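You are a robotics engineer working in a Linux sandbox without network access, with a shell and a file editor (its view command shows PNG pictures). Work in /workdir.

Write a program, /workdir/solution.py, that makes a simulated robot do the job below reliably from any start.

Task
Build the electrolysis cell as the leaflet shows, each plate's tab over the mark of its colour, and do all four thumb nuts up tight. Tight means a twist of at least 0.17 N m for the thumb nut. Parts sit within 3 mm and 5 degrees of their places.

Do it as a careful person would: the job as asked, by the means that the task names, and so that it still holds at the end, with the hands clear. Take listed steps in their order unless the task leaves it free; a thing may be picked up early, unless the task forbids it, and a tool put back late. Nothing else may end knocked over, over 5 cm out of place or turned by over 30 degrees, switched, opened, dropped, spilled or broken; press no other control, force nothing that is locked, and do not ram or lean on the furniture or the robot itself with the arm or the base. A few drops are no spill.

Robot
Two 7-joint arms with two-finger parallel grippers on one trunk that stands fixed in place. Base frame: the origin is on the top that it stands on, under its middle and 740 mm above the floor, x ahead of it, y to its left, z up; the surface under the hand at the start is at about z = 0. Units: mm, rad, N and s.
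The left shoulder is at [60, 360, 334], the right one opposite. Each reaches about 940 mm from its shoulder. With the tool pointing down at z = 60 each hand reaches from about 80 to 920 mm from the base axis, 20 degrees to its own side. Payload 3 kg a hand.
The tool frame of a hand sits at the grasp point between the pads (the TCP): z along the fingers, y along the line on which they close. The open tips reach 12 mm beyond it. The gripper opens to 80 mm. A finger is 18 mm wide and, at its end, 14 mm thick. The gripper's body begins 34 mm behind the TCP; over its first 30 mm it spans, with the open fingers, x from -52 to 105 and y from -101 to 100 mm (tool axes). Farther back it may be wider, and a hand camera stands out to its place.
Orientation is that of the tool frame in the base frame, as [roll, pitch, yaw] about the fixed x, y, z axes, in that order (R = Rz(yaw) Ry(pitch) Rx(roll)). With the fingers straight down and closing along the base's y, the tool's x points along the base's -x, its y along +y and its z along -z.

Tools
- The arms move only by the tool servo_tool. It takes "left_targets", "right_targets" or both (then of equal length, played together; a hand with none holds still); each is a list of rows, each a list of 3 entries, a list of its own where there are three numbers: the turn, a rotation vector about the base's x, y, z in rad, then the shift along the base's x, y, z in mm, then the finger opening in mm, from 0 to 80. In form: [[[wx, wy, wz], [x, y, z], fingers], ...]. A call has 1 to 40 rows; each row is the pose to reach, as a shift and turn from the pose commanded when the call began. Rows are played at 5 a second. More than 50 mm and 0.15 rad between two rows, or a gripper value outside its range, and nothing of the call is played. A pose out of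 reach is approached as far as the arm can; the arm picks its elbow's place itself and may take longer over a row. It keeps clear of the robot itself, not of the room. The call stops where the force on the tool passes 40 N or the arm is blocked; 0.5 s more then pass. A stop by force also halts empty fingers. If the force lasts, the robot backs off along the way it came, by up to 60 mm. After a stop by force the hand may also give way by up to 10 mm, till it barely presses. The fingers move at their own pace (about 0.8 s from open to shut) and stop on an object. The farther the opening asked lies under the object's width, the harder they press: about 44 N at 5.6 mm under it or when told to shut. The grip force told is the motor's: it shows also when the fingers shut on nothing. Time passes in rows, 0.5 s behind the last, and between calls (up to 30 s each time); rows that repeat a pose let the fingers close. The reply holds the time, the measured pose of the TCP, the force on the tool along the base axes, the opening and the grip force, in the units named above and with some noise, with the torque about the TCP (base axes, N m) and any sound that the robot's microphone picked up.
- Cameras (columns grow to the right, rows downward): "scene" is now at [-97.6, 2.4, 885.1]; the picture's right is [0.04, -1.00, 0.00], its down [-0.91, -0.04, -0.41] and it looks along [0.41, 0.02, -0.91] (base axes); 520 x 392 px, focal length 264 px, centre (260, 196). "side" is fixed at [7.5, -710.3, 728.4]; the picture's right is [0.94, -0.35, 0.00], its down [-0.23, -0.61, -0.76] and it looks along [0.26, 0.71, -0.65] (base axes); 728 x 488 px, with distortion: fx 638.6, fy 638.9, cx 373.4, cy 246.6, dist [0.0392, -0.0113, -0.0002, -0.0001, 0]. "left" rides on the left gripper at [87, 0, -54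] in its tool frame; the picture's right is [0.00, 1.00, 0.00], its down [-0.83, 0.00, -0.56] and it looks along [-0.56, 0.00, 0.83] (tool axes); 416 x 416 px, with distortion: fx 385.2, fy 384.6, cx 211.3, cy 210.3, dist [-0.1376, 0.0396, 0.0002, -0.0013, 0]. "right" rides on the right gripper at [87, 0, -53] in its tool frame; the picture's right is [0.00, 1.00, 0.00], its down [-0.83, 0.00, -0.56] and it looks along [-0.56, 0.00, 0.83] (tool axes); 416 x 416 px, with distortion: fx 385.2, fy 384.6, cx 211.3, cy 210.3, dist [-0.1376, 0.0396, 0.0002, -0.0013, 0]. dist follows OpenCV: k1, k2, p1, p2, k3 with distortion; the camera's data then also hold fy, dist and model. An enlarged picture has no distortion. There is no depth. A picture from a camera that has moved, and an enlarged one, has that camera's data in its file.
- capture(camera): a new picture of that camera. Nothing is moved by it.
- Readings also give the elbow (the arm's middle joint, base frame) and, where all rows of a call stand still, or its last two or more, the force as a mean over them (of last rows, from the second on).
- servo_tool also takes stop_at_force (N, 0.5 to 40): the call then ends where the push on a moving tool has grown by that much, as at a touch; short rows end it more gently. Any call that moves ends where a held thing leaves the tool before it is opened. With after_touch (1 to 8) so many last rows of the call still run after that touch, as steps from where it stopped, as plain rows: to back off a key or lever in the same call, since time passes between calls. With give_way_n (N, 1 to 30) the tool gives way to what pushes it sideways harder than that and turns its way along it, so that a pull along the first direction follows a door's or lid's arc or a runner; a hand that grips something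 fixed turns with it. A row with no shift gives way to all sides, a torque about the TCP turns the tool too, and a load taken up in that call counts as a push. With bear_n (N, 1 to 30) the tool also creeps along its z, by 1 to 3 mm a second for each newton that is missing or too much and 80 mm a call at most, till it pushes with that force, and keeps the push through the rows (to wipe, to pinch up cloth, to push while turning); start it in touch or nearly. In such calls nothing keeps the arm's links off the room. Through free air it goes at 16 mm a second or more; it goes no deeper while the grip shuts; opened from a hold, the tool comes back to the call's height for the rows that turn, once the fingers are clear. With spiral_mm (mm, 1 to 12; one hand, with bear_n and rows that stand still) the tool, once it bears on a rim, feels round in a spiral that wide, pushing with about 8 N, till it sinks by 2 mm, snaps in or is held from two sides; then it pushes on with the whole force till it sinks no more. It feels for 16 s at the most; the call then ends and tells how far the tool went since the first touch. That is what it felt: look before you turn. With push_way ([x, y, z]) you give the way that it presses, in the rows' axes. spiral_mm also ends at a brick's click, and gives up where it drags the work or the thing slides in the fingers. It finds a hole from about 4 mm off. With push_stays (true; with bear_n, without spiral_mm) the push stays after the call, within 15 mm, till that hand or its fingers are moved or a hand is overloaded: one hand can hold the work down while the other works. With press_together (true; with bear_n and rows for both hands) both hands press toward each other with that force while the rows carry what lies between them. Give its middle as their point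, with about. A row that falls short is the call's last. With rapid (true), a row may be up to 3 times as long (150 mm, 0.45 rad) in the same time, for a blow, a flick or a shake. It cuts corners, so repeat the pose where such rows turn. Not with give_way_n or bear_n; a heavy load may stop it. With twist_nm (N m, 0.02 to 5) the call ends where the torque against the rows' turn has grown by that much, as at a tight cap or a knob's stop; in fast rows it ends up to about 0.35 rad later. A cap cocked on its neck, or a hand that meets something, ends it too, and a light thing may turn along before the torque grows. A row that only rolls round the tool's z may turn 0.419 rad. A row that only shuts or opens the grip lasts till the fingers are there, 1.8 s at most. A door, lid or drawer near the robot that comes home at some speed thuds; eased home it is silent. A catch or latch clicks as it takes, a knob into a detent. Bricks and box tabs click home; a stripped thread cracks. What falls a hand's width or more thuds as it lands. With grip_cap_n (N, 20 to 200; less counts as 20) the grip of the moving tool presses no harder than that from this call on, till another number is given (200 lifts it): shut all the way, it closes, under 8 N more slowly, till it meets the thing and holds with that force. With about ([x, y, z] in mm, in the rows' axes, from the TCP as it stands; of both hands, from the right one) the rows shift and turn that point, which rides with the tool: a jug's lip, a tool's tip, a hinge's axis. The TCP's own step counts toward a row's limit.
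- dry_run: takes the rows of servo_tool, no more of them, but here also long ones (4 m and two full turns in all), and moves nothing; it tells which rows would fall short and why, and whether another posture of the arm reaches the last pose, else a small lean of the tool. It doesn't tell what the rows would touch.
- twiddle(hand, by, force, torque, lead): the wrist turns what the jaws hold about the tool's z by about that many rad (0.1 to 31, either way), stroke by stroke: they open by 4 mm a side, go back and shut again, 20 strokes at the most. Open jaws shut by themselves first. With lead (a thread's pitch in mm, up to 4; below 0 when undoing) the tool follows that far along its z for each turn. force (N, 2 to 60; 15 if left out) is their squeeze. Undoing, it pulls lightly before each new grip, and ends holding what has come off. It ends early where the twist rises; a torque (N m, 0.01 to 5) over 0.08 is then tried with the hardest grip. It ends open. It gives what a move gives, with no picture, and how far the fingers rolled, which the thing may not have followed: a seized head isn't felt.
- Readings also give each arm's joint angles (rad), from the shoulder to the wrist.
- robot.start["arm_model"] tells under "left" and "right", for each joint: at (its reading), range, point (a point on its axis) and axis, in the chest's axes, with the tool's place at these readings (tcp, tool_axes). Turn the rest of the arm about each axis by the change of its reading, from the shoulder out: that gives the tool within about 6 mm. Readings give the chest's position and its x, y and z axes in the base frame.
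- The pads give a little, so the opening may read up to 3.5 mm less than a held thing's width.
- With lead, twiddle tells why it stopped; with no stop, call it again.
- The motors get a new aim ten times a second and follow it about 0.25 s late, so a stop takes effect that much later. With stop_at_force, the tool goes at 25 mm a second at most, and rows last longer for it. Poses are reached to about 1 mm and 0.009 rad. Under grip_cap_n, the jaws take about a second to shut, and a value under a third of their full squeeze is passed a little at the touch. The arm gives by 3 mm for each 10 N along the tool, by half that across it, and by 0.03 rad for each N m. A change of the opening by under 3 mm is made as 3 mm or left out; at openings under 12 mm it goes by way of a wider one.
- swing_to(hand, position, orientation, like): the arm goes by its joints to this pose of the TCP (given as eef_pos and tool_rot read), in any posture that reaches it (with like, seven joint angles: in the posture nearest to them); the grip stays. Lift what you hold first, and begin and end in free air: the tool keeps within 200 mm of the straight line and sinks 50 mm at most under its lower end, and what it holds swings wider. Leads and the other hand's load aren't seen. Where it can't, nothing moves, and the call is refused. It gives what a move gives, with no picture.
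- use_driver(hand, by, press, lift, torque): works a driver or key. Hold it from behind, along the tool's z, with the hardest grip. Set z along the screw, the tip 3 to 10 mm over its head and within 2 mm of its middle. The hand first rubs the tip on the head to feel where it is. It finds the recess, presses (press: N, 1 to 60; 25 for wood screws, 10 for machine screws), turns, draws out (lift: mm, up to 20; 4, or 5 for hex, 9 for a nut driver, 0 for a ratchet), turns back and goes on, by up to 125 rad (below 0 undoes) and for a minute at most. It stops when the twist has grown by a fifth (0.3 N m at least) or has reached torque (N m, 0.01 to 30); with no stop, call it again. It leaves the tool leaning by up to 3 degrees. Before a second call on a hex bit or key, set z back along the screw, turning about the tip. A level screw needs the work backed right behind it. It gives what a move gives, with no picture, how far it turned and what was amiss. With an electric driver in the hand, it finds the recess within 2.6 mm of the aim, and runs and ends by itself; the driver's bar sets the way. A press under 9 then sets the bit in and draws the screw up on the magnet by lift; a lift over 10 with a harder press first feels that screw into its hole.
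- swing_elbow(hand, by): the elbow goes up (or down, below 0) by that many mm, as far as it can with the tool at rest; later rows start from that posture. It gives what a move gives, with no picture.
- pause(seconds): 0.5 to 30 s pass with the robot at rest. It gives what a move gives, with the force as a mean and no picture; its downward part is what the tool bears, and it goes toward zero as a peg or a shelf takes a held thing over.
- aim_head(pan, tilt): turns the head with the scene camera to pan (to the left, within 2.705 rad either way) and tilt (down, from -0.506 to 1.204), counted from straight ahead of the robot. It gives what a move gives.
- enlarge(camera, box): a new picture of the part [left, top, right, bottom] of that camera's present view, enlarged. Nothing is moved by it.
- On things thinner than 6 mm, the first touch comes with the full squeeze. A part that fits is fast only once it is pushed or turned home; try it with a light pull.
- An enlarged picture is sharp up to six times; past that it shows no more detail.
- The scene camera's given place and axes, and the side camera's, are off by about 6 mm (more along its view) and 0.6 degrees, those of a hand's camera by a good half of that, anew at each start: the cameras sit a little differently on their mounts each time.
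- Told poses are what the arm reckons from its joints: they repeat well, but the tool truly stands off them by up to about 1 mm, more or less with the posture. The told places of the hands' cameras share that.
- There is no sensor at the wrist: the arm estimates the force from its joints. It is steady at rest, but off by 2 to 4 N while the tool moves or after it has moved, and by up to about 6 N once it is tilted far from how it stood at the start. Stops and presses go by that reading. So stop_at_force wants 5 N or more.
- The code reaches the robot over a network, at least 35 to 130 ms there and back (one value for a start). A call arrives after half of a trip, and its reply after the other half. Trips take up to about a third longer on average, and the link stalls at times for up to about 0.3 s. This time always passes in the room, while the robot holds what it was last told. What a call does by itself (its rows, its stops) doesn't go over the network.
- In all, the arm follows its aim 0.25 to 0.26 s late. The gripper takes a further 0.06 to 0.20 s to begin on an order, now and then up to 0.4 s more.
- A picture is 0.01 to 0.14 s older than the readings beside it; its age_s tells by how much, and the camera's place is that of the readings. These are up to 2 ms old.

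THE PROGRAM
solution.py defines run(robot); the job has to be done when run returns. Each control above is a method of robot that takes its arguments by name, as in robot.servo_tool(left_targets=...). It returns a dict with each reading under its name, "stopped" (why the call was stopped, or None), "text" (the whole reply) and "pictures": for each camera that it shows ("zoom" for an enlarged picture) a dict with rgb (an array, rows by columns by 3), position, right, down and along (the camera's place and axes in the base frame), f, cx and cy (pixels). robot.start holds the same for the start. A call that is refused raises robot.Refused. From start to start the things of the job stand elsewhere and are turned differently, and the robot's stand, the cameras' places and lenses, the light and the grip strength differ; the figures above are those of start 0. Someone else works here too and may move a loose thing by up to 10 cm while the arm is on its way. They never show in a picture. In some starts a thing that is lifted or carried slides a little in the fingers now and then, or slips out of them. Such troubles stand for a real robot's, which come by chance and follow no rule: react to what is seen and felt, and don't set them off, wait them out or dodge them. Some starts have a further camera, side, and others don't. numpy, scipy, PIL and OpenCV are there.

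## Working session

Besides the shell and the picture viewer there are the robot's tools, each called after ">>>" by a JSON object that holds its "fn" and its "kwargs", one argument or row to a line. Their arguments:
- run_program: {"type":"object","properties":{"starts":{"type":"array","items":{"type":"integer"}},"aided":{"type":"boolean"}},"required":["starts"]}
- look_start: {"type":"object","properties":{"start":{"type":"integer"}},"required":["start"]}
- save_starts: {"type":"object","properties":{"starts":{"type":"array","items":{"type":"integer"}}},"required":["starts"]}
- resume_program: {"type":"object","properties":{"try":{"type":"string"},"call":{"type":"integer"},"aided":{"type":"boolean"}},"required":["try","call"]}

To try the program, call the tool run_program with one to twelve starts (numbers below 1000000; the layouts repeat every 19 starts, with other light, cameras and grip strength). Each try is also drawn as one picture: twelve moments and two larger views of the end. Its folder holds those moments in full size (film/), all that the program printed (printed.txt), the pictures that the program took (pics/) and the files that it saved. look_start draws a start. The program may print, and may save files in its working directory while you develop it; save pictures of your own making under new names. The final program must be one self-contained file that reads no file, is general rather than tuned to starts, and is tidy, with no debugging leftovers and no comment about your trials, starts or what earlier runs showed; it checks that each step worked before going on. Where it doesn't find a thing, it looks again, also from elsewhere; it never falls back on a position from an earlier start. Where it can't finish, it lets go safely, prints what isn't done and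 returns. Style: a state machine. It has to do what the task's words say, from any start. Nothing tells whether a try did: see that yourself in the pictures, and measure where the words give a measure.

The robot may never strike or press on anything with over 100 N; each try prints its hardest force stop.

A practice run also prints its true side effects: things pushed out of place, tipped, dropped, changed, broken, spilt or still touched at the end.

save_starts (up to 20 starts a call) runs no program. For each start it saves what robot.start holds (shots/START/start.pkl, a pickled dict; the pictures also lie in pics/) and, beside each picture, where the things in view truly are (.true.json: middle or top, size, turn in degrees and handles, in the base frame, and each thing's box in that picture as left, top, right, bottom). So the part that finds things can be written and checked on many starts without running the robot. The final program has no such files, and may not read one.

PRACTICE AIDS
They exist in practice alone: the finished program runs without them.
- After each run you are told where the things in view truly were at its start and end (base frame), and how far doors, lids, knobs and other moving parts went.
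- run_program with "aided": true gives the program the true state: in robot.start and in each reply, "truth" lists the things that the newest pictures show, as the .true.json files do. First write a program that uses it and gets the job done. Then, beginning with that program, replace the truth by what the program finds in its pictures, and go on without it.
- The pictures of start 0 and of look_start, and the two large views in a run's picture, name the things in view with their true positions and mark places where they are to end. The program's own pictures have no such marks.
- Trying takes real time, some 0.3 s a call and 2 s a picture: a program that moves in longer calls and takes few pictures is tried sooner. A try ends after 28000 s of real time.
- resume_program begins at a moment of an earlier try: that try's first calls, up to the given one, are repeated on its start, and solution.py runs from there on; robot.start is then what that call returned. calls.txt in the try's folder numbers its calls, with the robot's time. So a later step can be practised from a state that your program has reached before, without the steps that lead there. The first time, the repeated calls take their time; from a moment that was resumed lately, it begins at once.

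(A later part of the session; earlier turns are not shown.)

```bash
cd /workdir/dev; cat e9.py t9.py t6.py t7.py t2.py t3.py load.py; cat e10.py e11.py
```

```text
CAM = np.array([87,0,-53.5])
def run(robot):
    room = Room(); A = Arms(robot, room); rng = np.random.default_rng(1); D = []
    truth = robot.start['truth']
    def cap(h, tag):
        r = A.call('capture', camera=h); D.append(dict(tag=tag, hand=h, pic=r['pictures'][h], tool=A.tool(h), width=A.width(h), truth=r['truth']))
    def goto(h, T):
        path = follow(h, A.joints(h), T); q,c = room.posture(h, T, A.joints(h))
        if q is None: return False
        if path is not None and abs(path[-1]-q).max()<.7 and room.clearance(h,path,travelling=True).min()>-5: A.slide(h,T)
        else: A.travel(h,q)
        return True
    def lookpose(h, p, dist, leans=(0,-.3,.3)):
        best=(math.inf,None)
        for yaw in np.arange(12)*math.tau/12:
            for lean in leans:
                T = flat(0,0,0,yaw)@DOWN@pose(turn=(0,lean,0)); T[:3,3] = p - T[:3,:3]@(CAM+dist*np.array([-.45,0,.893]))
                c = room.posture(h,T,A.joints(h),True)[1]+abs(lean-leans[0])
                if c<best[0]: best=(c,T)
        return best
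    try:
        rows=[[[0,0,0],[-25*k,0,30*k],80] for k in (1,2,3,4)]
        A.call('servo_tool',left_targets=rows,right_targets=rows)
        for h in HANDS: A.travel(h,PARKED)
        S = A.call('capture',camera='scene')['pictures']['scene']; D.append(dict(tag='scene',pic=S,truth=truth))
        R = np.array([S['right'],S['down'],S['along']])
        for x0,x1 in ((-20,330),(330,760)):
            for y0,y1 in ((-600,-200),(-200,200),(200,600)):
                P = (np.array([(x,y,0) for x in(x0,x1) for y in(y0,y1)]+([(760,y,270) for y in(y0,y1)] if x0>0 and y0==-200 else []))-S['position'])@R.T
                uv = P[:,:2]/P[:,2:]*S['f']+(S['cx'],S['cy']); lo=np.maximum(uv.min(0)-2,0); hi=np.minimum(uv.max(0)+2,(520,392))
                r = A.call('enlarge',camera='scene',box=[int(v) for v in (*lo,*hi)]); D.append(dict(tag='tile',pic=r['pictures']['zoom']))
        def tp(t): return flat(*t['centre'],math.radians(t['yaw']))
        room.leaflet = tp([t for t in truth if t['name']=='leaflet'][0]); cell = room.cell = tp([t for t in truth if t['name']=='cell base'][0]); cell[2,3]=0
        parts = [t for t in truth if t['name'].split()[-1] in('gasket','plate','frame','block','bar','nut')]
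        plan = {h:[] for h in HANDS}
        for t in parts:
            T = tp(t)
            if 'anode' in t['name']: T = T@pose((12,0,0))
            if 'cathode' in t['name']: T = T@pose((-12,0,0))
            if 'bar' in t['name']: T = T@flat(0,0,0,math.pi/2)
            t['T']=T; opts=[]
            for h in HANDS:
                for f in ((0,math.pi) if 'nut' not in t['name'] else np.arange(8)*math.pi/4):
                    G=T@flat(0,0,5,f)@DOWN
                    opts.append((room.posture(h,G)[1]+room.posture(h,moved(G,(0,0,110)))[1]+room.posture(h,moved(G,(0,0,45)))[1],h,G))
            c,h,G=min(opts,key=lambda o:o[0]); print(t['name'],t['centre'],h,round(c,2))
            if c==math.inf: h='right' if T[1,3]>0 else 'left'; G=None
            plan[h].append((t,G))
        for h in ('right','left'):
            base = moved(cell,(*rng.normal(0,6,2),0))
            def views(y): 
                F=flat(*base[:2,3],0,y)
                return [F@flat(25,0,185,-1.2)@DOWN, F@flat(25,0,185,1.2)@DOWN, F@flat(85,15,185,0)@DOWN, F@flat(15,-15,125,0)@DOWN]
            y=min(np.arange(8)*math.pi/4,key=lambda y:sum(room.posture(h,T,None,True)[1] for T in views(y)))
            for T in views(y):
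                if goto(h,T): cap(h,'calib')
            A.slide(h,moved(A.tool(h),(0,0,60)))
            for name in (('gasket','plate','frame'),('bar',)):
                p=np.mean([t['centre'] for t in parts if t['name'].split()[-1] in name],0)
                if (p[1]>0)==(h=='left'):
                    c,T=lookpose(h,p*(1,1,0),400,(-.3,0,.3))
                    if T is not None and goto(h,T): cap(h,'tray')
            for t,G in plan[h]:
              try:
                if G is None:
                    c,T=lookpose(h,np.array(t['centre']),220)
                    if T is not None and goto(h,T): cap(h,'far '+t['name']); D[-1]['part']=t
                    continue
                if goto(h,moved(G,(*rng.normal(0,6,2),110))):
                    cap(h,'high '+t['name']); D[-1]['part']=t
                    A.slide(h,moved(G,(0,0,45))); cap(h,'low '+t['name']); D[-1]['part']=t
                    if ('anode' in t['name'] or 'block' in t['name'] or 'bar' in t['name'] or 'cathode' in t['name']) and t['tilt']==0 and t['foot_top_z'][0] in (0,14,18):
                        thin = 'plate' in t['name']; depth = (3.5 if 'anode' in t['name'] else 8) if thin else 5
                        G=moved(G,(0,0,depth-5)); A.fingers(h,30 if 'bar' in t['name'] else 68)
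                        if not A.slide(h,G,step=10,stop_at_force=8):
                            A.fingers(h,0,grip_cap_n=20 if thin else 30); w=[A.width(h)]; cap(h,'held '+t['name']); D[-1]['part']=t
                            A.slide(h,moved(G,(0,0,30)),step=15); A.slide(h,moved(G,(0,0,110))); w.append(A.width(h)); cap(h,'held '+t['name']); D[-1]['part']=t
                            q0=A.joints(h); q1=room.posture(h,cell@flat(0,0,130,math.pi/2*('bar' in t['name']))@DOWN,q0)[0]
                            if q1 is not None and w[-1]>10:
                                A.travel(h,q1); w.append(A.width(h)); cap(h,'over '+t['name']); D[-1]['part']=t
                                A.travel(h,q0); w.append(A.width(h)); cap(h,'held '+t['name']); D[-1]['part']=t
                            A.slide(h,moved(G,(0,0,12))); A.slide(h,G,step=5,stop_at_force=6); w.append(A.width(h)); print('CARRY',t['name'],depth,w,A.reading[h+'_gripper_force'])
                            A.fingers(h,30 if 'bar' in t['name'] else 68)
                    A.slide(h,moved(G,(0,0,110))); A.fingers(h,80)
              except Trouble as e: print('TROUBLE',t['name'],e)
            A.travel(h,PARKED)
    finally:
        pickle.dump(D,open('data.pkl','wb'))
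        print([ (i,c,r['stopped'][:60]) for i,(c,a,r) in enumerate(_LOG) if r.get('stopped') and 'as much' not in r['stopped']])
from lib import *
import time,json
R=pickle.load(open('t3.pkl','rb')); S6=pickle.load(open('t6.pkl','rb'))
def layout(s):
    D=data(s); truth=D[0]['truth']; room=Room(); things=[]
    for t in truth:
        T=tpose(t); sh=NAMES.get(t['name'])
        if t['name']=='leaflet': room.leaflet=T
        elif sh is CELL: room.cell=T
        else:
            T[2,3]=np.mean(t['foot_top_z'])
            if t['tilt']:
                r=min([r for r in R if r['s']==s and r['name']==sh.name],key=lambda r:apart(r['T'],T)[0]); T=tidied(sh,r['T1'] if r['a1']>r['a'] else r['T']).copy()
            things.append([sh,T])
    C=S6[s,'cell base'][0][0]; d=(room.cell-C)[:3,3]*(1,1,0)
    fixed=[b.grown(3) for b in LEAFLET.bulk(room.leaflet)]+CELL.bulk(room.cell)
    for sh in(SHEET_TRAY,BAR_TRAY):
        T=moved(S6[s,sh.name][0][0],d); T=flat(*T[:2,3],0,yaw_of(T))
        V=[]
        for x in D:
            if x['tag'].startswith('high') and np.linalg.norm((x['tool']-T)[:2,3])<120:
                c=Camera(); c.mount,c.grey=M[s,x['hand']]; V.append(View(c,[x['pic']],fingers_at(x['tool'],80)))
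        T2,a=best_fit(sh,[T@flat(x,y,0,0) for x in(-4,0,4) for y in(-4,0,4)],V,LEVEL,3,[b for q,P in things for b in q.bulk(P)]) if V else (T,0)
        pass
        fixed+=sh.bulk(T2)
    return room,things,fixed
M=pickle.load(open('mounts.pkl','rb'))
if __name__=='__main__':
  for s in [int(a) for a in sys.argv[1:]] or range(1,17):
    print(s,end=''); room,things,fixed=layout(s); P=Planner(room,lambda h:PARKED); placed=[]; line=''
    for step in assembly():
        t0=time.time(); best=None; cc=Clutter(CELL.bulk(room.cell)+placed+fixed[:1],room.cell[:3,3])
        for k,(sh,T) in enumerate(things):
            if sh is not step.shape: continue
            boxes=fixed+placed+[b for j,(q,X) in enumerate(things) if j!=k for b in q.bulk(X)]
            for bx in ([b for b in fixed if b.half[0]>70 and b.half[1]<140],boxes):
                drop=Clutter(bx,T[:3,3]).leeway(sh.bulk(T))
                if (drop<2.5 if bx is not boxes else abs(drop)<3): T=moved(T,(0,0,-drop)); break
            g=P.picking(step,T,boxes,cc)
            c=g.cost if g else 999
            if best is None or c<best[0]: best=(c,k,g,T,boxes)
        c,k,g,T,boxes=best; things.pop(k); placed+=step.shape.bulk(room.cell@step.seats[0])
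        if c>4 or g.on_floor or tilt_of(T)>.1 or (g.width<40 and step.shape is GASKET):
          line+=f" {step.shape.name[:4]}{'/%d'%math.degrees(tilt_of(T)) if tilt_of(T)>.1 else ''}:"+(f"{g.hand[0]}{c:.1f}w{g.width:.0f}"+(f"t{math.degrees(tilt_of(g.tool)):.0f}" if tilt_of(g.tool)>.05 else '')+('f' if g.on_floor else '') if g else f'NONE{T[:3,3].round()}')+f"({time.time()-t0:.0f}s)"
        if not g:
            t0=time.time(); o,sh_=P.dragging(step,T,boxes,cc); line+=f'drag {o.hand} {o.tool[:3,3].round()} {sh_.round()} {time.time()-t0:.0f}s'
        if g and P.placing(step,g.hand,inverse(g.tool)@T,g.width,cc) is None:
            t0=time.time(); P.joints=lambda h:g.high if h==g.hand else PARKED
            o,L=P.setting_down(step,g.hand,inverse(g.tool)@T,g.width,boxes,cc); P.joints=lambda h:PARKED
            line+=f"->{L[:3,3].round()}t{math.degrees(tilt_of(o.tool)):.0f}({time.time()-t0:.0f}s)"
    print(line,flush=True)
from lib import *
import time
ims=[];OUT={}
for s in [int(a) for a in sys.argv[1:]] or range(1,17):
    D=data(s); t0=time.time(); cam=Camera(); v=View(cam,[d['pic'] for d in D[1:7]],focal=950)
    truth=D[0]['truth']; items=[]; line=f'{s}:'
    def rep(sh,F,n):
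        global line
        G=[tpose(t) for t in truth if NAMES.get(t['name'],LEAFLET) is sh]
        line+=f' |{sh.name[:5]}'
        for k,(T,a) in enumerate(F[:n+1]):
            e=min([np.linalg.norm((T-g)[:2,3]) for g in G]) if G else 0
            line+=(' (%.2f)'%a if k>=n else ' %.2f/%.0f'%(a,e)+('!!!' if e>22 else ''))
            if k<n: items.append((sh,T))
        OUT[s,sh.name]=F[:n]
    F=search(LEAFLET,v,grid((520,0,0),(130,250),6),2,.2); rep(LEAFLET,F,1); L=F[0][0]
    v.blocks=[LEAFLET.boxes[0].at(L)]; v.layers={}
    P=lambda z,st=7:grid((370,0,z),(350,600),st)
    F=search(CELL,v,P(0),2); rep(CELL,F,1); C=F[0][0]
    for sh in(SHEET_TRAY,BAR_TRAY): rep(sh,search(sh,v,P(0),2,.2),1)
    for sh,n in((GASKET,2),(ANODE,1),(CATHODE,1),(MEMBRANE,1),(BAR,2),(NUT,4),(BLOCK,1)):
        p=P(12,5 if sh in(NUT,BAR) else 7); p=p[np.linalg.norm((p-C[:3,3])[:,:2],axis=1)>50]
        rep(sh,search(sh,v,p,n+2),n)
    print(line,'t',round(time.time()-t0,1),flush=True)
    ims.append(draw(v,items,1))
pickle.dump(OUT,open('t6.pkl','wb'))
mont(ims[:2],1,1700,'/workdir/v/a.png')
from lib import *
M=pickle.load(open('mounts.pkl','rb')); R=pickle.load(open('t3.pkl','rb')); rng=np.random.default_rng(0)
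ims=[];lab=[];O=[]
for s in range(1,17):
    D=data(s); cell=tpose([t for t in D[0]['truth'] if t['name']=='cell base'][0]); C={}
    def mk(d):
        c=Camera(); c.mount,c.grey=M[s,d['hand']]; return View(c,[d['pic']],fingers_at(d['tool'],d['width']))
    for h in HANDS: C[h]=fit(CELL,cell,[mk(d) for d in D if d['tag']=='calib' and d['hand']==h],LEVEL,2)[0]
    for r in R:
        i=r['i']
        if r['s']!=s or i+2>=len(D) or not D[i+2]['tag'].startswith('held'): continue
        sh=NAMES[D[i]['part']['name']]; H0=inverse(D[i+2]['tool'])@r['T2']; H0[1,3]=0
        H0[:3,:3]=np.diag([1,-1,-1]) if H0[0,0]>0 else np.diag([-1,1,-1])
        res=[]
        for j in range(i+2,len(D)):
            d=D[j]
            if not d['tag'].startswith(('held','over')): break
            if d['width']<10: break
            v=mk(d); st=d['tool']@H0@pose(rng.normal(0,1,3)*(1.5,0,1.5),(0,rng.normal(0,.03),0))
            T,a=best_fit(sh,[st@pose((x,0,z)) for x in(-6,-3,0,3,6) for z in(-3,0,3)],[v],(3,1,3,.05,.1,.02),2.5); e=twist_between(d['tool']@H0,T)*(1,1,1,57,57,57)
            O.append((sh.name,a,*e)); res.append(e)
            if a<.4 or abs(e[:3]).max()>2.5 or abs(e[3:]).max()>3: print(s,j,d['tag'],round(a,2),e); ims.append(draw(v,[(sh,T)])); lab.append(f'{s} {j}')
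            if d['tag'].startswith('over'):
                bl=[b.at(T) for b in sh.boxes]; K0=C[d['hand']]@flat(*rng.normal(0,1.5,2),0,rng.normal(0,.015)); K,a=best_fit(CELL,[K0@flat(x,y,0,0) for x in(-4,0,4) for y in(-4,0,4)],[v],LEVEL,3,bl); e=twist_between(C[d['hand']],K)*(1,1,1,57,57,57)
                O.append(('cell '+sh.name,a,*e))
                if a<.4 or abs(e[:3]).max()>1.2: print(s,j,'cell',round(a,2),e)
        if len(res)>2 and s in(4,6): print(s,sh.name,*res)
        if len(res)>2: O.append(('spread '+sh.name,0,*np.std(res,0)))
for n in sorted({o[0] for o in O}):
    A=np.array([o[1:] for o in O if o[0]==n]); print(n,len(A),'min a',round(A[:,0].min(),2),'med',np.median(A,0),'mad',1.48*np.median(abs(A-np.median(A,0)),0)[1:])
if ims: mont(ims[:12],4,440,'/workdir/v/a.png',lab)
from lib import *
import time
ims=[]; MOUNT={}
for s in range(1,17):
    D=data(s); cell=tpose([t for t in D[0]['truth'] if t['name']=='cell base'][0])
    for h in HANDS:
        cam=Camera(); E=[d for d in D if d['tag']=='calib' and d['hand']==h]
        if not E: continue
        t0=time.time()
        V=[View(cam,[d['pic']],fingers_at(d['tool'],d['width'])) for d in E]
        T=cell@flat(3,-2,0,.02)
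        T,a=fit(CELL,T,V,LEVEL,8,[CELL.boxes[1].at(T)],True)
        T[2,3]=0
        T,a=fit(CELL,T,V,(50,50,.1,.001,.001,.6),3,[CELL.boxes[1].at(T)],True)
        MOUNT[s,h]=cam
        print(s,h,len(V),round(a,2),twist_between(cell,T)*(1,1,1,1e3,1e3,1e3),twist_between(np.eye(4),cam.mount)*(1,1,1,1e3,1e3,1e3),cam.grey.round(),round(V[0].grain,1),round(time.time()-t0,2))
        if s==2 and h=='right': ims=[draw(v,[(CELL,T)],2,[CELL.boxes[1].at(T)]) for v in V]
mont(ims,2,870,'/workdir/v/a.png')
pickle.dump({k:(c.mount,c.grey) for k,c in MOUNT.items()},open('mounts.pkl','wb'))
from lib import *
import time,collections
M=pickle.load(open('mounts.pkl','rb')); rng=np.random.default_rng(0)
R=[]; t00=time.time()
for s in range(1,17):
    D=data(s); cams={}
    for h in HANDS: cams[h]=Camera(); cams[h].mount,cams[h].grey=M[s,h]
    for i,d in enumerate(D):
        k=d['tag'].split()[0]
        if k not in('high','far'): continue
        p=d['part']; sh=NAMES[p['name']]
        ts=[t for t in d['truth'] if t['name']==p['name']]
        if not ts: print('no truth',s,i,d['tag']); continue
        t=min(ts,key=lambda t:math.dist(t['centre'],p['centre'])); G=tpose(t)
        if math.dist(t['centre'],p['centre'])>10: print('moved',s,i,d['tag']); continue
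        mk=lambda d:View(cams[d['hand']],[d['pic']],fingers_at(d['tool'],d['width']))
        V=[mk(d)]; t0=time.time()
        T,a=locate(sh,V,G@flat(*rng.normal(0,6,2),0,rng.normal(0,.1)),24,.35); dt=time.time()-t0
        T1=T;a1=a;T2=None
        if i+1<len(D) and D[i+1]['tag'].startswith('low'):
            V.append(mk(D[i+1])); T,a=fit(sh,T,V,reach=3); T2,a2=fit(sh,T,V[1:],reach=2)
        e=T[:3,3]-G[:3,3]; dy=0 if sh is NUT else (math.degrees(yaw_of(T)-yaw_of(G))+90)%180-90
        R.append(dict(s=s,i=i,name=sh.name,T=T,T1=T1,T2=T2,a=a,a1=a1,e=e,dy=dy,tilt=math.degrees(tilt_of(T)),tt=t['tilt'],n=len(V),dt=dt,G=G))
pickle.dump(R,open('t3.pkl','wb'))
for name in sorted({r['name'] for r in R}):
    Q=[r for r in R if r['name']==name]; E=np.array([r['e'] for r in Q])
    print(name,len(Q),'a',np.percentile([r['a'] for r in Q],(0,10,50)),'a1',np.percentile([r['a1'] for r in Q],(0,10,50)),'e med',np.median(E,0),'mad',1.48*np.median(abs(E-np.median(E,0)),0),'hi-joint',np.median([r['T1'][:3,3]-r['T'][:3,3] for r in Q],0),'lo-joint',np.median([r['T2'][:3,3]-r['T'][:3,3] for r in Q if r['T2'] is not None],0),'dt',round(np.mean([r['dt'] for r in Q]),2))
for r in R:
    if abs(r['e']).max()>2.2 or abs(r['dy'])>2 or abs(r['tilt']-r['tt'])>3.5 or r['a']<.45 or apart(r['T1'],r['T'])[0]>4: print(r['s'],r['i'],r['name'],r['n'],round(r['a1'],2),round(r['a'],2),r['e'],round(r['dy'],1),round(r['tilt']),r['tt'],r['T1'][:3,3]-r['T'][:3,3])
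import pickle,glob,numpy as np
def data(s):
    return pickle.load(open(glob.glob(f'/workdir/runs/01[56]_start{s}/data.pkl')[0],'rb'))


def run(robot):
    room = Room(); A = Arms(robot, room)
    rows=[[[0,0,0],[-25*k,0,30*k],80] for k in (1,2,3,4)]
    A.call('servo_tool',left_targets=rows,right_targets=rows)
    for h in HANDS: A.travel(h,PARKED)
    A.call('aim_head',pan=0,tilt=.7)
    h='right'
    for R in (pose(turn=(0,0,0)),pose(turn=(0,0,math.pi/2)),pose(turn=(0,0,math.pi))):
        T=pose((330,0,520))@pose(turn=(math.pi/2,0,0))@pose(turn=(0,math.pi,0))@R
        q,c=room.posture(h,T)
        print(q,c)
        if q is None: continue
        A.travel(h,q); S=A.call('capture',camera='scene')['pictures']['scene']
        d=carry(T,(0,0,-60))-S['position']; u=S['cx']+S['f']*d@S['right']/(d@S['along']); v=S['cy']+S['f']*d@S['down']/(d@S['along'])
        A.call('enlarge',camera='scene',box=[int(u-80),int(v-60),int(u+80),int(v+60)])


def run(robot):
    room = Room(); A = Arms(robot, room); room.cell=flat(180,-79,0,.02); room.leaflet=flat(453.56,-119.63,0,-.035)
    rows=[[[0,0,0],[-25*k,0,30*k],80] for k in (1,2,3,4)]
    A.call('servo_tool',left_targets=rows,right_targets=rows)
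    for h in HANDS: A.travel(h,PARKED)
    h='left'
    T=lambda x,d,z: flat(x,-38.5+d,z,math.pi/2)@DOWN
    A.travel(h,room.posture(h,T(205,45,130))[0]); A.fingers(h,0)
    for x,d in ((205,47),(205,38),(205,31),(205,24),(240,38),(280,31)):
        A.slide(h,T(x,d,70)); A.slide(h,T(x,d,16),step=5,stop_at_force=5); print(x,d,A.tool(h)[:3,3],A.reading['stopped']); A.slide(h,moved(A.tool(h),(0,0,50)))
    A.slide(h,T(240,38,140)); A.fingers(h,80)
    B=flat(154,-234,9,math.radians(-51))
    for off,skew,pitch in ((-27,0,0),(-27,.22,0),(-27,.44,0),(-27,.44,.2),(-35,.22,0),(-35,.44,0),(-35,0,.3),(-27,-.22,0),(-27,-.44,0)):
      for flip in (0,math.pi):
        G=B@flat(off,0,8,skew)@pose(turn=(0,-pitch,0))@flat(0,0,0,flip)@DOWN
        q=postures(h,G); q=q[abs(q[:,4])<1.9]
        q1,c=room.posture(h,moved(G,(0,40,130)))
        if q1 is None: print(off,skew,pitch,flip,'no high'); continue
        A.travel(h,q1); t=A.tool(h)
        r=A.call('dry_run',left_targets=[[turn_of(X@inverse(t)).tolist(),(X-t)[:3,3].tolist(),70] for X in (moved(G,(0,0,45)),G)])
        print(off,skew,pitch,round(flip),round(room.clearance(h,q).max(),1) if len(q) else None,r['text'][:260].replace('\n',' '))
```

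View /workdir/start0/pics/000_side.png

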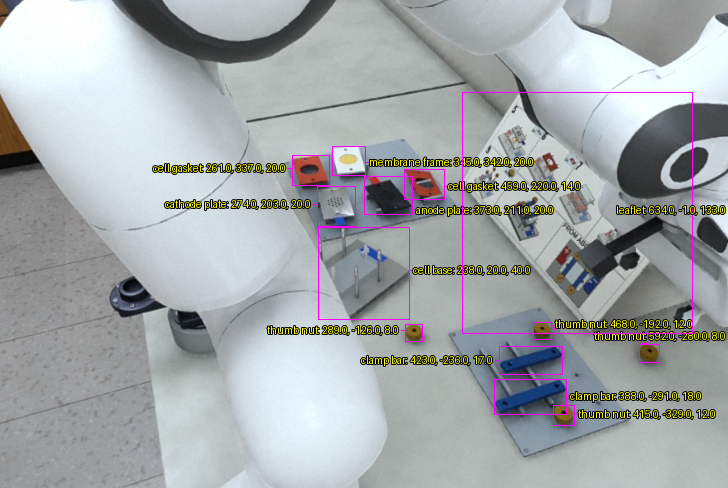

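View /workdir/start0/pics/000_scene.png

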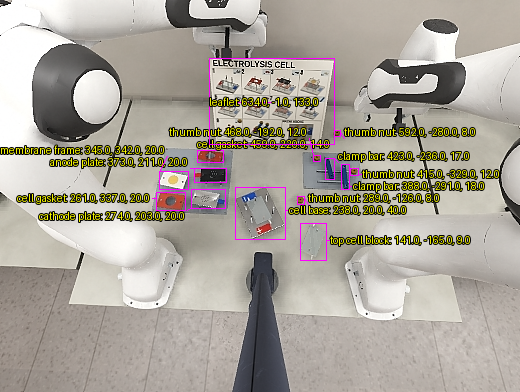

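```bash
cd /workdir/dev; cat e5.py e6.py e7.py; ls ../runs; for f in ../runs/01[0-3]*/printed.txt; do echo $f; head -c 3500 $f; done | cut -c1-330 | head -70
```

```text
def run(robot):
    room = Room(); A = Arms(robot, room)
    room.leaflet = flat(634,-1,133,math.radians(-89)); cell = room.cell = flat(237.95,20.1,0,.4612)
    def move_part(h, S, Gs, Ps, opening, touch=False, cap=20, release=66):
        opts = []
        for G in Gs:
            for P in Ps(G):
                q1,c1 = room.posture(h, S@G); q2,c2 = room.posture(h, P)
                opts.append((c1+c2, S@G, P, q1, q2))
        c,G,P,q1,q2 = min(opts, key=lambda o:o[0]); print('part',c,np.round(q1,2),np.round(q2,2))
        up = moved(G,(0,0,110)); qa = follow(h,q1,up)[-1]
        A.travel(h, qa); A.fingers(h, opening); A.slide(h, up); A.call('capture', camera=h)
        pre = G @ pose((0,0,-25 if not touch else -7))
        A.slide(h, G @ pose((0,0,-35))); A.slide(h, pre, step=10, stop_at_force=8)
        A.slide(h, G@pose((0,0,3 if touch else 0)), step=2 if touch else 10, stop_at_force=5 if touch else 8); say(A,h,'at',G)
        A.fingers(h, 0, grip_cap_n=cap); say(A,h,'shut',G)
        A.call('capture', camera=h)
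        A.slide(h, moved(A.tool(h),(0,0,30)), step=15); A.slide(h, up); say(A,h,'lifted'); A.call('capture', camera=h)
        hi = P.copy(); hi[2,3] = 160
        A.travel(h, follow(h,q2,hi)[-1]); A.slide(h, hi)
        lo = P.copy(); lo[2,3] = max(78, P[2,3]+22)
        A.slide(h, lo); A.slide(h, lo); say(A,h,'lo',lo); A.call('capture', camera=h)
        A.slide(h, P, step=4, stop_at_force=6); say(A,h,'placed',P); A.call('capture', camera=h)
        A.fingers(h, release); say(A,h,'open',P)
        A.slide(h, hi); A.call('capture', camera=h)
    try:
        A.slide('left', moved(A.tool('left'), (-100,60,40)))
        A.travel('left', PARKED)
        sheets = [(flat(260.85,337.4,19.5,-1.6563),30,3,-.12), (flat(372.8,211.5,19.5,-1.5)@pose((12,0,0)),33,3,0), (flat(344.5,342.7,20,-1.7512),36,4,0), (flat(273.6,202.9,19.5,-1.7315)@pose((-12,0,0)),40,3,0)]
        h = 'right'
        for n,(S,z,t,roll) in enumerate(sheets):
            Gs = [pose(turn=(roll,0,0)) @ flat(0,0,6 if roll else 8,flip) @ DOWN for flip in (0,math.pi)]
            Ps = lambda G: [cell @ flat(0,0,max(49.5, z+13.5)+(5 if roll else 0),yaw_of(G)+f) @ DOWN for f in ((0,) if n in (1,3) else (0, math.pi))]
            move_part(h,S,Gs,Ps,76)
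        print('CHECKPOINT', len(_LOG))
        S = flat(458.95,219.72,4,-1.6845)
        move_part(h,S,[flat(-12,0,12,flip)@DOWN for flip in (0,math.pi)], lambda G:[cell@flat(0,0,0,f)@flat(-12,0,57,yaw_of(G))@DOWN for f in (0,math.pi)],72,touch=True)
        print('CHECKPOINT', len(_LOG))
        S = flat(141,-165,9,math.radians(157))
        move_part(h,S,[flat(0,0,7,flip)@DOWN for flip in (0,math.pi)], lambda G:[cell@flat(0,0,61,yaw_of(G)+f)@DOWN for f in (0,math.pi)],76,cap=30)
        print('CHECKPOINT', len(_LOG))
    finally:
        _save()
def run(robot):
    room = Room(); A = Arms(robot, room)
    room.leaflet = flat(634,-1,133,math.radians(-89)); cell = room.cell = flat(237.95,20.1,0,.4612)
    def move_part(h, S, Gs, Ps, opening, touch=False, cap=20, release=66, over=22):
        opts = []
        for G in Gs:
            for P in Ps(G):
                q1,c1 = room.posture(h, S@G); q2,c2 = room.posture(h, P)
                opts.append((c1+c2, S@G, P, q1, q2))
        c,G,P,q1,q2 = min(opts, key=lambda o:o[0]); print('part',c,np.round(q1,2),np.round(q2,2))
        up = moved(G,(0,0,110)); qa = follow(h,q1,up)[-1]
        A.travel(h, qa); A.fingers(h, opening); A.slide(h, up); A.call('capture', camera=h)
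        pre = G @ pose((0,0,-25 if not touch else -7))
        A.slide(h, G @ pose((0,0,-35))); A.slide(h, pre, step=10, stop_at_force=8)
        A.slide(h, G@pose((0,0,3 if touch else 0)), step=2 if touch else 10, stop_at_force=5 if touch else 8); say(A,h,'at',G)
        if touch: A.slide(h, moved(A.tool(h),(0,0,1.0))); say(A,h,'up1',G)
        A.fingers(h, 0, grip_cap_n=cap); say(A,h,'shut',G)
        A.call('capture', camera=h)
        A.slide(h, moved(A.tool(h),(0,0,30)), step=15); A.slide(h, up); say(A,h,'lifted'); A.call('capture', camera=h)
        hi = P.copy(); hi[2,3] = 160
        A.travel(h, follow(h,q2,hi)[-1]); A.slide(h, hi)
        lo = P.copy(); lo[2,3] = max(85, P[2,3]+over)
        A.slide(h, lo); A.slide(h, lo); say(A,h,'lo',lo); A.call('capture', camera=h)
        A.slide(h, P, step=4, stop_at_force=6); say(A,h,'placed',P); A.call('capture', camera=h)
        A.fingers(h, release); say(A,h,'open',P)
        A.slide(h, hi); A.call('capture', camera=h)
    try:
        h='right'
        T = flat(420,-60,120,math.pi)@DOWN
        A.travel(h, room.posture(h,T)[0]); A.fingers(h,40)
        for ax,ang in ((0,0),(0,.1),(0,.2),(0,.35),(0,.5),(1,-.15),(1,-.3),(1,-.55),(1,.2)):
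            v=np.zeros(3); v[ax]=ang
            G = flat(420,-60,0,math.pi)@DOWN@pose(turn=v)
            low = max(carry(G,[(x,y,12) for x in(-9,9) for y in (-35,35)])[:,2]*-1)
            A.slide(h, moved(G,(0,0,low+25))); A.slide(h, moved(G,(0,0,low+3))); A.slide(h, moved(G,(0,0,low-8)), step=1, stop_at_force=5)
            t=A.tool(h); print('touch',ax,ang,'z',t[2,3].round(2),'box',round(low,2),turn_of(inverse(flat(0,0,0,math.pi)@DOWN)@t).round(3),A.width(h),A.reading['right_wrist_force'])
            A.slide(h, moved(G,(0,0,low+25)))
        A.slide(h,T)
        S = flat(458.95,219.72,4,-1.6845)
        move_part(h,S,[flat(-6,0,12,flip)@DOWN for flip in (0,math.pi)], lambda G:[cell@flat(0,0,0,f)@flat(-6,0,62,yaw_of(G))@DOWN for f in (0,math.pi)],72,touch=True)
        print('CHECKPOINT', len(_LOG))
        A.travel('right', PARKED); h='left'
        S = flat(141,-165,9,math.radians(157))
        move_part(h,S,[flat(0,0,7,flip)@DOWN for flip in (0,math.pi)], lambda G:[cell@flat(0,0,61,yaw_of(G)+f)@DOWN for f in (0,math.pi)],76,cap=30)
        print('CHECKPOINT', len(_LOG))
    finally:
        _save()
def run(robot):
    room = Room(); A = Arms(robot, room)
    room.leaflet = flat(634,-1,133,math.radians(-89)); cell = room.cell = flat(237.95,20.1,0,.4612)
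    def move_part(h, S, Gs, Ps, opening, touch=False, cap=20, release=66, over=22):
        opts = []
        for G in Gs:
            for P in Ps(G):
                q1,c1 = room.posture(h, S@G); q2,c2 = room.posture(h, P)
                opts.append((c1+c2, S@G, P, q1, q2))
        c,G,P,q1,q2 = min(opts, key=lambda o:o[0]); print('part',c,np.round(q1,2),np.round(q2,2))
        up = moved(G,(0,0,110)); qa = follow(h,q1,up)[-1]
        A.travel(h, qa); A.fingers(h, opening); A.slide(h, up); A.call('capture', camera=h)
        pre = G @ pose((0,0,-25 if not touch else -7))
        A.slide(h, G @ pose((0,0,-35))); A.slide(h, pre, step=10, stop_at_force=8)
        A.slide(h, G@pose((0,0,3 if touch else 0)), step=2 if touch else 10, stop_at_force=5 if touch else 8); say(A,h,'at',G)
        if touch: A.slide(h, moved(A.tool(h),(0,0,1.0))); say(A,h,'up1',G)
        A.fingers(h, 0, grip_cap_n=cap); say(A,h,'shut',G)
        A.call('capture', camera=h)
        A.slide(h, moved(A.tool(h),(0,0,30)), step=15); A.slide(h, up); say(A,h,'lifted'); A.call('capture', camera=h)
        hi = P.copy(); hi[2,3] = 160
        A.travel(h, follow(h,q2,hi)[-1]); A.slide(h, hi)
        lo = P.copy(); lo[2,3] = max(85, P[2,3]+over)
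        A.slide(h, lo); A.slide(h, lo); say(A,h,'lo',lo); A.call('capture', camera=h)
        A.slide(h, P, step=4, stop_at_force=6); say(A,h,'placed',P); A.call('capture', camera=h)
        A.fingers(h, release); say(A,h,'open',P)
        A.slide(h, hi); A.call('capture', camera=h)
    try:
        A.travel('left', PARKED); h='right'
        S = flat(388,-291,18,math.radians(1))
        move_part(h,S,[flat(0,0,5,flip)@DOWN for flip in (0,math.pi)], lambda G:[cell@flat(26,0,61+13,math.pi/2+f)@DOWN for f in (0,math.pi)],40,cap=30,release=30,over=20)
        for tilt in (.175,):
            S = flat(423,-236,17,math.radians(5))@pose(turn=(0,tilt,0))
            move_part(h,S,[flat(6,0,7,flip)@DOWN for flip in (0,math.pi)], lambda G:[cell@flat(-26,0,61+12,math.pi/2+f)@flat(6,0,0,yaw_of(G))@DOWN for f in (0,math.pi)],40,cap=30,release=30,over=22)
        print('CHECKPOINT', len(_LOG))
        S = flat(289,-126,7.5,0)
        G = flat(289,-126,14.5,math.pi)@DOWN
        up = moved(G,(0,0,110)); A.travel(h, room.posture(h,up)[0]); A.fingers(h,40); A.slide(h,up); A.call('capture',camera=h)
        A.slide(h,moved(G,(0,0,25))); A.call('capture',camera=h); A.slide(h,G,step=8,stop_at_force=8); A.fingers(h,0,grip_cap_n=30); say(A,h,'shut',G); A.call('capture',camera=h)
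        A.slide(h,up)
        c = carry(cell,(26,-40,0)); P = flat(c[0],c[1],80+14.5,math.pi)@DOWN
        hi=moved(P,(0,0,60)); A.travel(h, room.posture(h,hi,A.joints(h))[0]); A.slide(h,hi); A.call('capture',camera=h)
        lo=moved(P,(0,0,6)); A.slide(h,lo); A.slide(h,lo); say(A,h,'lo',lo); A.call('capture',camera=h)
        print('CHECKPOINT', len(_LOG))
    finally:
        _save()
002_start0
003_start0
004_start0
005_start0
006_start0
007_start0
008_start0
009_start0
010_start0
011_start0
012_start0
013_start0
014_start0
015_start1
015_start2
015_start3
015_start4
016_start10
016_start11
016_start12
016_start13
016_start14
016_start15
016_start16
016_start5
016_start6
016_start7
016_start8
016_start9
017_start3
018_start3
../runs/010_start0/printed.txt
part 1.7550298037848617 [ 1.19  0.99  0.1   1.35  0.04  0.83 -0.27] [ 1.11  0.27  0.02  2.64 -0.02  0.23 -2.45]
9 t 13.9 at right [261.7 337.8  26.3] ('err', array([0.1, 0.5, 0.8]), array([ 2., -2.,  0.])) F [0.6, 1.0, 0.7] M [0.02, 0.02, -0.09] w 76.0 0.0  []
10 t 16.2 shut right [261.7 337.7  26.2] ('err', array([0.1, 0.4, 0.7]), array([ 2., -2.,  0.])) F [0.5, 0.3, 1.4] M [0.06, 0.03, -0.08] w 51.9 18.5  []
13 t 19.0 lifted right [262.  337.6 135.3]  F [-0.4, -0.1, 0.9] M [-0.01, 0.08, -0.16] w 51.9 18.6  []
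18 t 25.7 lo right [237.2  20.1  78. ] ('err', array([-0.8,  0. ,  0. ]), array([-4., -2., -0.])) F [1.4, 1.3, 1.3] M [-0.08, 0.14, -0.09] w 51.9 18.7  []
20 t 28.2 placed right [238.   19.9  54.6] ('err', array([ 0.1, -0.2,  0.1]), array([-4.,  4., -0.])) F [-2.0, 2.2, 0.1] M [-0.14, -0.13, 0.01] w 54.6 23.0  []
22 t 29.4 open right [238.1  19.9  54.6] ('err', array([ 0.2, -0.2,  0.1]), array([-4.,  4., -0.])) F [-1.5, 1.5, 0.4] M [-0.14, -0.13, -0.03] w 65.5 0.0  []
part 0.0003115959663834017 [ 1.05  0.74  0.01  1.82 -0.01  0.58 -0.57] [ 1.11  0.29  0.02  2.64 -0.02  0.22 -2.45]
31 t 40.0 at right [373.7 199.6  27.5] ('err', array([0.1, 0.1, 0. ]), array([-0.,  1., -4.])) F [0.3, 1.6, 0.7] M [0.05, 0.17, 0.32] w 75.6 0.1  []
32 t 42.1 shut right [373.7 199.7  27.6] ('err', array([0.1, 0.2, 0.1]), array([-0.,  1., -4.])) F [0.2, 1.5, 0.8] M [0.04, 0.17, 0.32] w 55.6 16.6  []
35 t 44.3 lifted right [372.6 199.8 137.6]  F [-0.2, 0.8, -0.1] M [-0.11, 0.01, 0.16] w 55.6 17.2  []
40 t 51.1 lo right [238.5  20.3  77.8] ('err', array([ 0.6,  0.2, -0.2]), array([ 2., -3., -2.])) F [-0.2, 1.7, -0.2] M [-0.06, -0.04, 0.0] w 0.0 34.4  []
42 t 53.5 placed right [237.7  19.8  49.9] ('err', array([-0.2, -0.3,  0.4]), array([ 2., -3., -2.])) F [-1.5, 0.4, 1.7] M [-0.19, -0.21, 0.22] w 0.0 34.2  []
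44 t 55.0 open right [237.7  19.8  50. ] ('err', array([-0.2, -0.3,  0.5]), array([ 2., -3., -2.])) F [-1.5, 0.4, 1.8] M [-0.18, -0.21, 0.22] w 65.7 0.1  []
part 0.000840187067303036 [ 1.17  1.08  0.03  1.16 -0.03  0.9  -0.19] [ 1.11  0.29  0.02  2.64 -0.02  0.22 -2.45]
53 t 66.3 at right [344.7 342.7  29. ] ('err', array([0.2, 0. , 1. ]), array([1., 4., 4.])) F [0.8, 0.9, 1.0] M [-0.13, 0.2, 0.12] w 75.8 0.0  []
54 t 68.3 shut right [344.6 342.7  28.8] ('err', array([0.1, 0. , 0.8]), array([1., 4., 4.])) F [0.8, 0.9, 1.0] M [-0.12, 0.21, 0.12] w 55.2 21.5  []
57 t 70.8 lifted right [344.8 343.3 138.7]  F [-0.3, -0.1, 0.7] M [-0.04, -0.14, 0.0] w 55.2 21.7  []
62 t 77.5 lo right [237.4  20.2  78.4] ('err', array([-0.5,  0.1,  0.4]), array([3., 2., 3.])) F [-0.4, 2.3, 0.1] M [-0.11, 0.11, 0.08] w 55.2 21.2  []
64 t 79.9 placed right [238.3  20.   49.5] ('err', array([ 0.4, -0.1,  0. ]), array([-5.,  1., -4.])) F [-0.5, 0.2, 1.0] M [0.05, -0.06, 0.09] w 55.2 20.9  []
66 t 81.1 open right [238.3  20.   49.5] ('err', array([ 0.4, -0.1,  0. ]), array([-5.,  1., -4.])) F [-0.4, 0.0, 1.3] M [0.05, -0.08, 0.09] w 66.1 0.0  []
part 0.000322174881262053 [ 1.2   0.68  0.01  1.94 -0.01  0.52 -0.19] [ 1.11  0.27  0.02  2.64 -0.02  0.23 -2.45]
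75 t 92.2 at right [275.4 214.9  27.4] ('err', array([-0.1,  0.2, -0.1]), array([3., 3., 1.])) F [1.3, 1.2, 0.4] M [-0.2, 0.21, 0.06] w 76.2 0.0  []
76 t 94.2 shut right [275.4 214.6  27.2] ('err', array([-0.1, -0.1, -0.3]), array([-5.,  2.,  0.])) F [0.4, 1.1, 1.0] M [-0.21, 0.12, 0.08] w 55.8 17.8  []
79 t 96.6 lifted right [274.8 214.2 137.8]  F [-0.3, 1.9, -1.2] M [-0.11, 0.19, 0.19] w 55.8 18.1  []
84 t 103.4 lo right [../runs/011_start0/printed.txt
touch 0 0 z 12.8 box 12.0 [-0.001 -0.003  0.001] 41.7 [-1.9, 1.1, 1.1]
touch 0 0.1 z 16.4 box 15.43 [ 0.105 -0.002 -0.001] 41.7 [0.1, 0.3, 1.8]
touch 0 0.2 z 19.8 box 18.71 [ 0.205 -0.    -0.002] 41.7 [0.6, 1.4, 1.6]
touch 0 0.35 z 24.1 box 23.27 [0.349 0.002 0.   ] 41.7 [0.0, 1.0, 2.0]
touch 0 0.5 z 27.9 box 27.31 [ 0.498  0.002 -0.   ] 41.7 [-0.3, 1.4, 2.5]
touch 1 -0.15 z 14.1 box 13.21 [-0.002 -0.147  0.   ] 38.9 [-1.5, 0.8, 1.2]
touch 1 -0.3 z 15.0 box 14.12 [ 0.005 -0.302 -0.001] 38.9 [-0.3, 0.9, 2.0]
touch 1 -0.55 z 15.7 box 14.93 [-0.    -0.549  0.005] 38.9 [-0.8, 0.6, 0.9]
touch 1 0.2 z 14.3 box 13.55 [0.    0.199 0.004] 38.9 [0.7, 1.6, 0.6]
part 1.979240924519183 [ 0.99  0.94 -0.02  1.47  0.02  0.73 -0.5 ] [ 1.13  0.24  0.01  2.66 -0.01  0.24 -2.45]
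46 t 166.8 at right [460.  225.2  17. ] err [ 0.4 -0.5  1. ] [0. 2. 0.] F [-1.1, 1.0, 1.9] M [-0.1, 0.12, 0.02] w 71.8 0.0 stopped in row 6 (right hand): the force on the tool changed by as much as was asked; the  []
47 t 167.7 up1 right [460.  225.1  18.2] err [ 0.4 -0.6  2.2] [0. 2. 0.] F [0.0, 1.4, 1.0] M [-0.12, 0.2, -0.02] w 71.8 0.1  []
48 t 169.7 shut right [459.3 225.9  17.7] err [-0.3  0.2  1.7] [0. 2. 0.] F [0.3, -0.4, 1.8] M [0.1, 0.22, -0.05] w 53.2 17.3  []
51 t 172.1 lifted right [459.3 225.6 125.1]  F [-0.6, 0.8, -1.2] M [0.02, 0.01, 0.06] w 53.2 17.1  []
56 t 178.9 lo right [233.5  17.4  85.5] err [ 0.9 -0.   0.5] [-2.  5. -0.] F [-0.1, 0.9, 0.4] M [-0.03, -0.03, -0.1] w 0.0 33.7  []
58 t 180.9 placed right [232.6  16.9  61.2] err [ 0.  -0.5 -0.8] [ 2. -1. -0.] F [1.0, 0.9, 1.0] M [-0.19, 0.25, 0.08] w 0.0 33.9  []
60 t 182.4 open right [232.5  16.9  61.1] err [-0.1 -0.5 -0.9] [ 2. -1. -0.] F [1.0, 0.9, 1.1] M [-0.19, 0.25, 0.08] w 65.8 0.0  []
CHECKPOINT 62
part 1.8091859767590757 [ 1.4   0.56  0.01  2.24 -0.02  0.34 -2.11] [ 1.11  0.19 -0.02  2.76  0.02  0.19  1.54]
72 t 198.8 at left [ 141.1 -165.    15.8] err [ 0.1  0.  -0.2] [-3.  1.  1.] F [0.1, -0.6, 0.8] M [-0.03, 0.06, 0.12] w 76.0 0.1  []
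73 t 200.9 shut left [ 141.1 -165.1   15.7] err [ 0.1 -0.1 -0.3] [ 1. -1.  1.] F [-0.4, -0.3, -0.1] M [0.02, 0.06, 0.05] w 55.6 26.2  []
76 t 203.3 lifted left [ 140.6 -164.5  125.1]  F [-0.5, -0.8, -2.0] M [0.11, 0.02, -0.07] w 55.6 26.7  []
81 t 212.1 lo left [238.1  20.   84.9] err [ 0.2 -0.1 -0.1] [ 4.  1. -4.] F [-1.1, 1.0, 0.1] M [-0.1, -0.2, 0.0] w 55.6 26.2  []
83 t 214.1 placed left [237.3  19.5  70.5] err [-0.6 -0.6  9.5] [ 3.  2. -4.] F [-2.3, -1.6, -1.8] M [0.04, 0.03, -0.05] w 55.6 26.5 stopped in row 6 (left hand): the force on the tool changed by as much as was asked; the c []
85 t 215.3 open left [238.3  19.4  70.7] err [ 0.4 -0.7  9.7] [ 3.  2. -4.] F [-0.4, 0.0, -1.0] M [0.01, 0.02, -0.04] w 65.7 0.0  []
CHECKPOINT 87
../runs/012_start0/printed.txt
part 0.0004224246608953671 [ 0.21  0.28  0.    2.87  0.   -0.01 -2.95] [ 1.06  0.24  0.03  2.59 -0.02  0.31 -0.92]
9 t 235.0 at right [ 388.1 -291.5   23.5] err [ 0.1 -0.5  0.5] [ 2. -2.  6.] F [-0.3, 2.1, 1.0] M [-0.13, 0.2, 0.11] w 38.9 0.0  []
10 t 236.6 shut right [ 388.  -291.5   23.4] err [ 0.  -0.5  0.4] [ 2. -3.  4.] F [-0.3, 2.1, 1.1] M [-0.13, 0.19, 0.1] w 15.1 27.8  []
13 t 238.8 lifted right [ 387.4 -290.5  132.4]  F [0.4, -0.1, 0.1] M [0.07, 0.0, -0.2] w 15.1 28.4  []
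18 t 245.2 lo right [262.   32.1  94.6] err [0.8 0.4 0.6] [-2.  1. -0.] F [1.9, 0.7, -0.1] M [-0.12, 0.08, 0.11] w 15.1 28.6  []
20 t 246.7 placed right [262.1  31.2  89.1] err [ 0.9 -0.5 15.1] [-2.  1. -0.] F [0.9, 0.9, -0.6] M [-0.17, 0.11, 0.07] w 15.1 28.3 stopped in row 3 (right hand): the force on the tool changed by as much as was asked; the  []
22 t 247.8 open right [262.1  31.1  89.1] err [ 0.9 -0.6 15.1] [-2.  1. -0.] F [1.0, 0.7, -0.9] M [-0.15, 0.12, 0.07] w 30.1 0.0  []
part 0.002077598943969144 [0.22 0.35 0.08 2.6  0.02 0.36 0.19] [ 1.17  0.18  0.01  2.7  -0.01  0.26 -0.84]
31 t 257.0 at right [ 430.1 -235.6   22.5] err [ 0.  -0.2 -0.3] [ 2. -6.  2.] F [0.2, 1.6, 1.5] M [-0.21, 0.11, 0.19] w 40.2 0.0  []
32 t 258.8 shut right [ 430.1 -235.7   22.4] err [ 0.  -0.3 -0.4] [ 2. -4.  1.] F [0.2, 1.5, 1.6] M [-0.21, 0.11, 0.2] w 15.1 27.5  []
35 t 261.1 lifted right [ 429.7 -235.   133.1]  F [-0.2, 0.7, 0.3] M [-0.03, 0.21, -0.12] w 15.1 26.7  []
40 t 266.2 lo right [211.9  14.1  94.6] err [-0.1  0.2 -0.4] [ 2.  0. -2.] F [0.4, -0.5, 0.1] M [-0.13, -0.15, 0.03] w 15.1 27.6  []
42 t 268.5 placed right [211.8  14.4  73.8] err [-0.2  0.5  0.8] [ 2.  0. -2.] F [-0.7, 0.0, -0.3] M [-0.21, -0.03, 0.03] w 15.1 27.1 stopped in row 6 (right hand): the force on the tool changed by as much as was asked; the  []
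44 t 269.6 open right [211.7  14.3  73.8] err [-0.3  0.4  0.8] [ 2. -1. -2.] F [-0.4, 0.1, -0.5] M [-0.2, 0.05, 0.06] w 30.1 0.0  []
CHECKPOINT 46
54 t 281.1 shut right [ 288.7 -126.2   14.4] err [-0.3 -0.2 -0.1] [-4. -2. -1.] F [-0.6, 0.9, 1.4] M [-0.21, -0.22, -0.02] w 22.9 26.6  []
```

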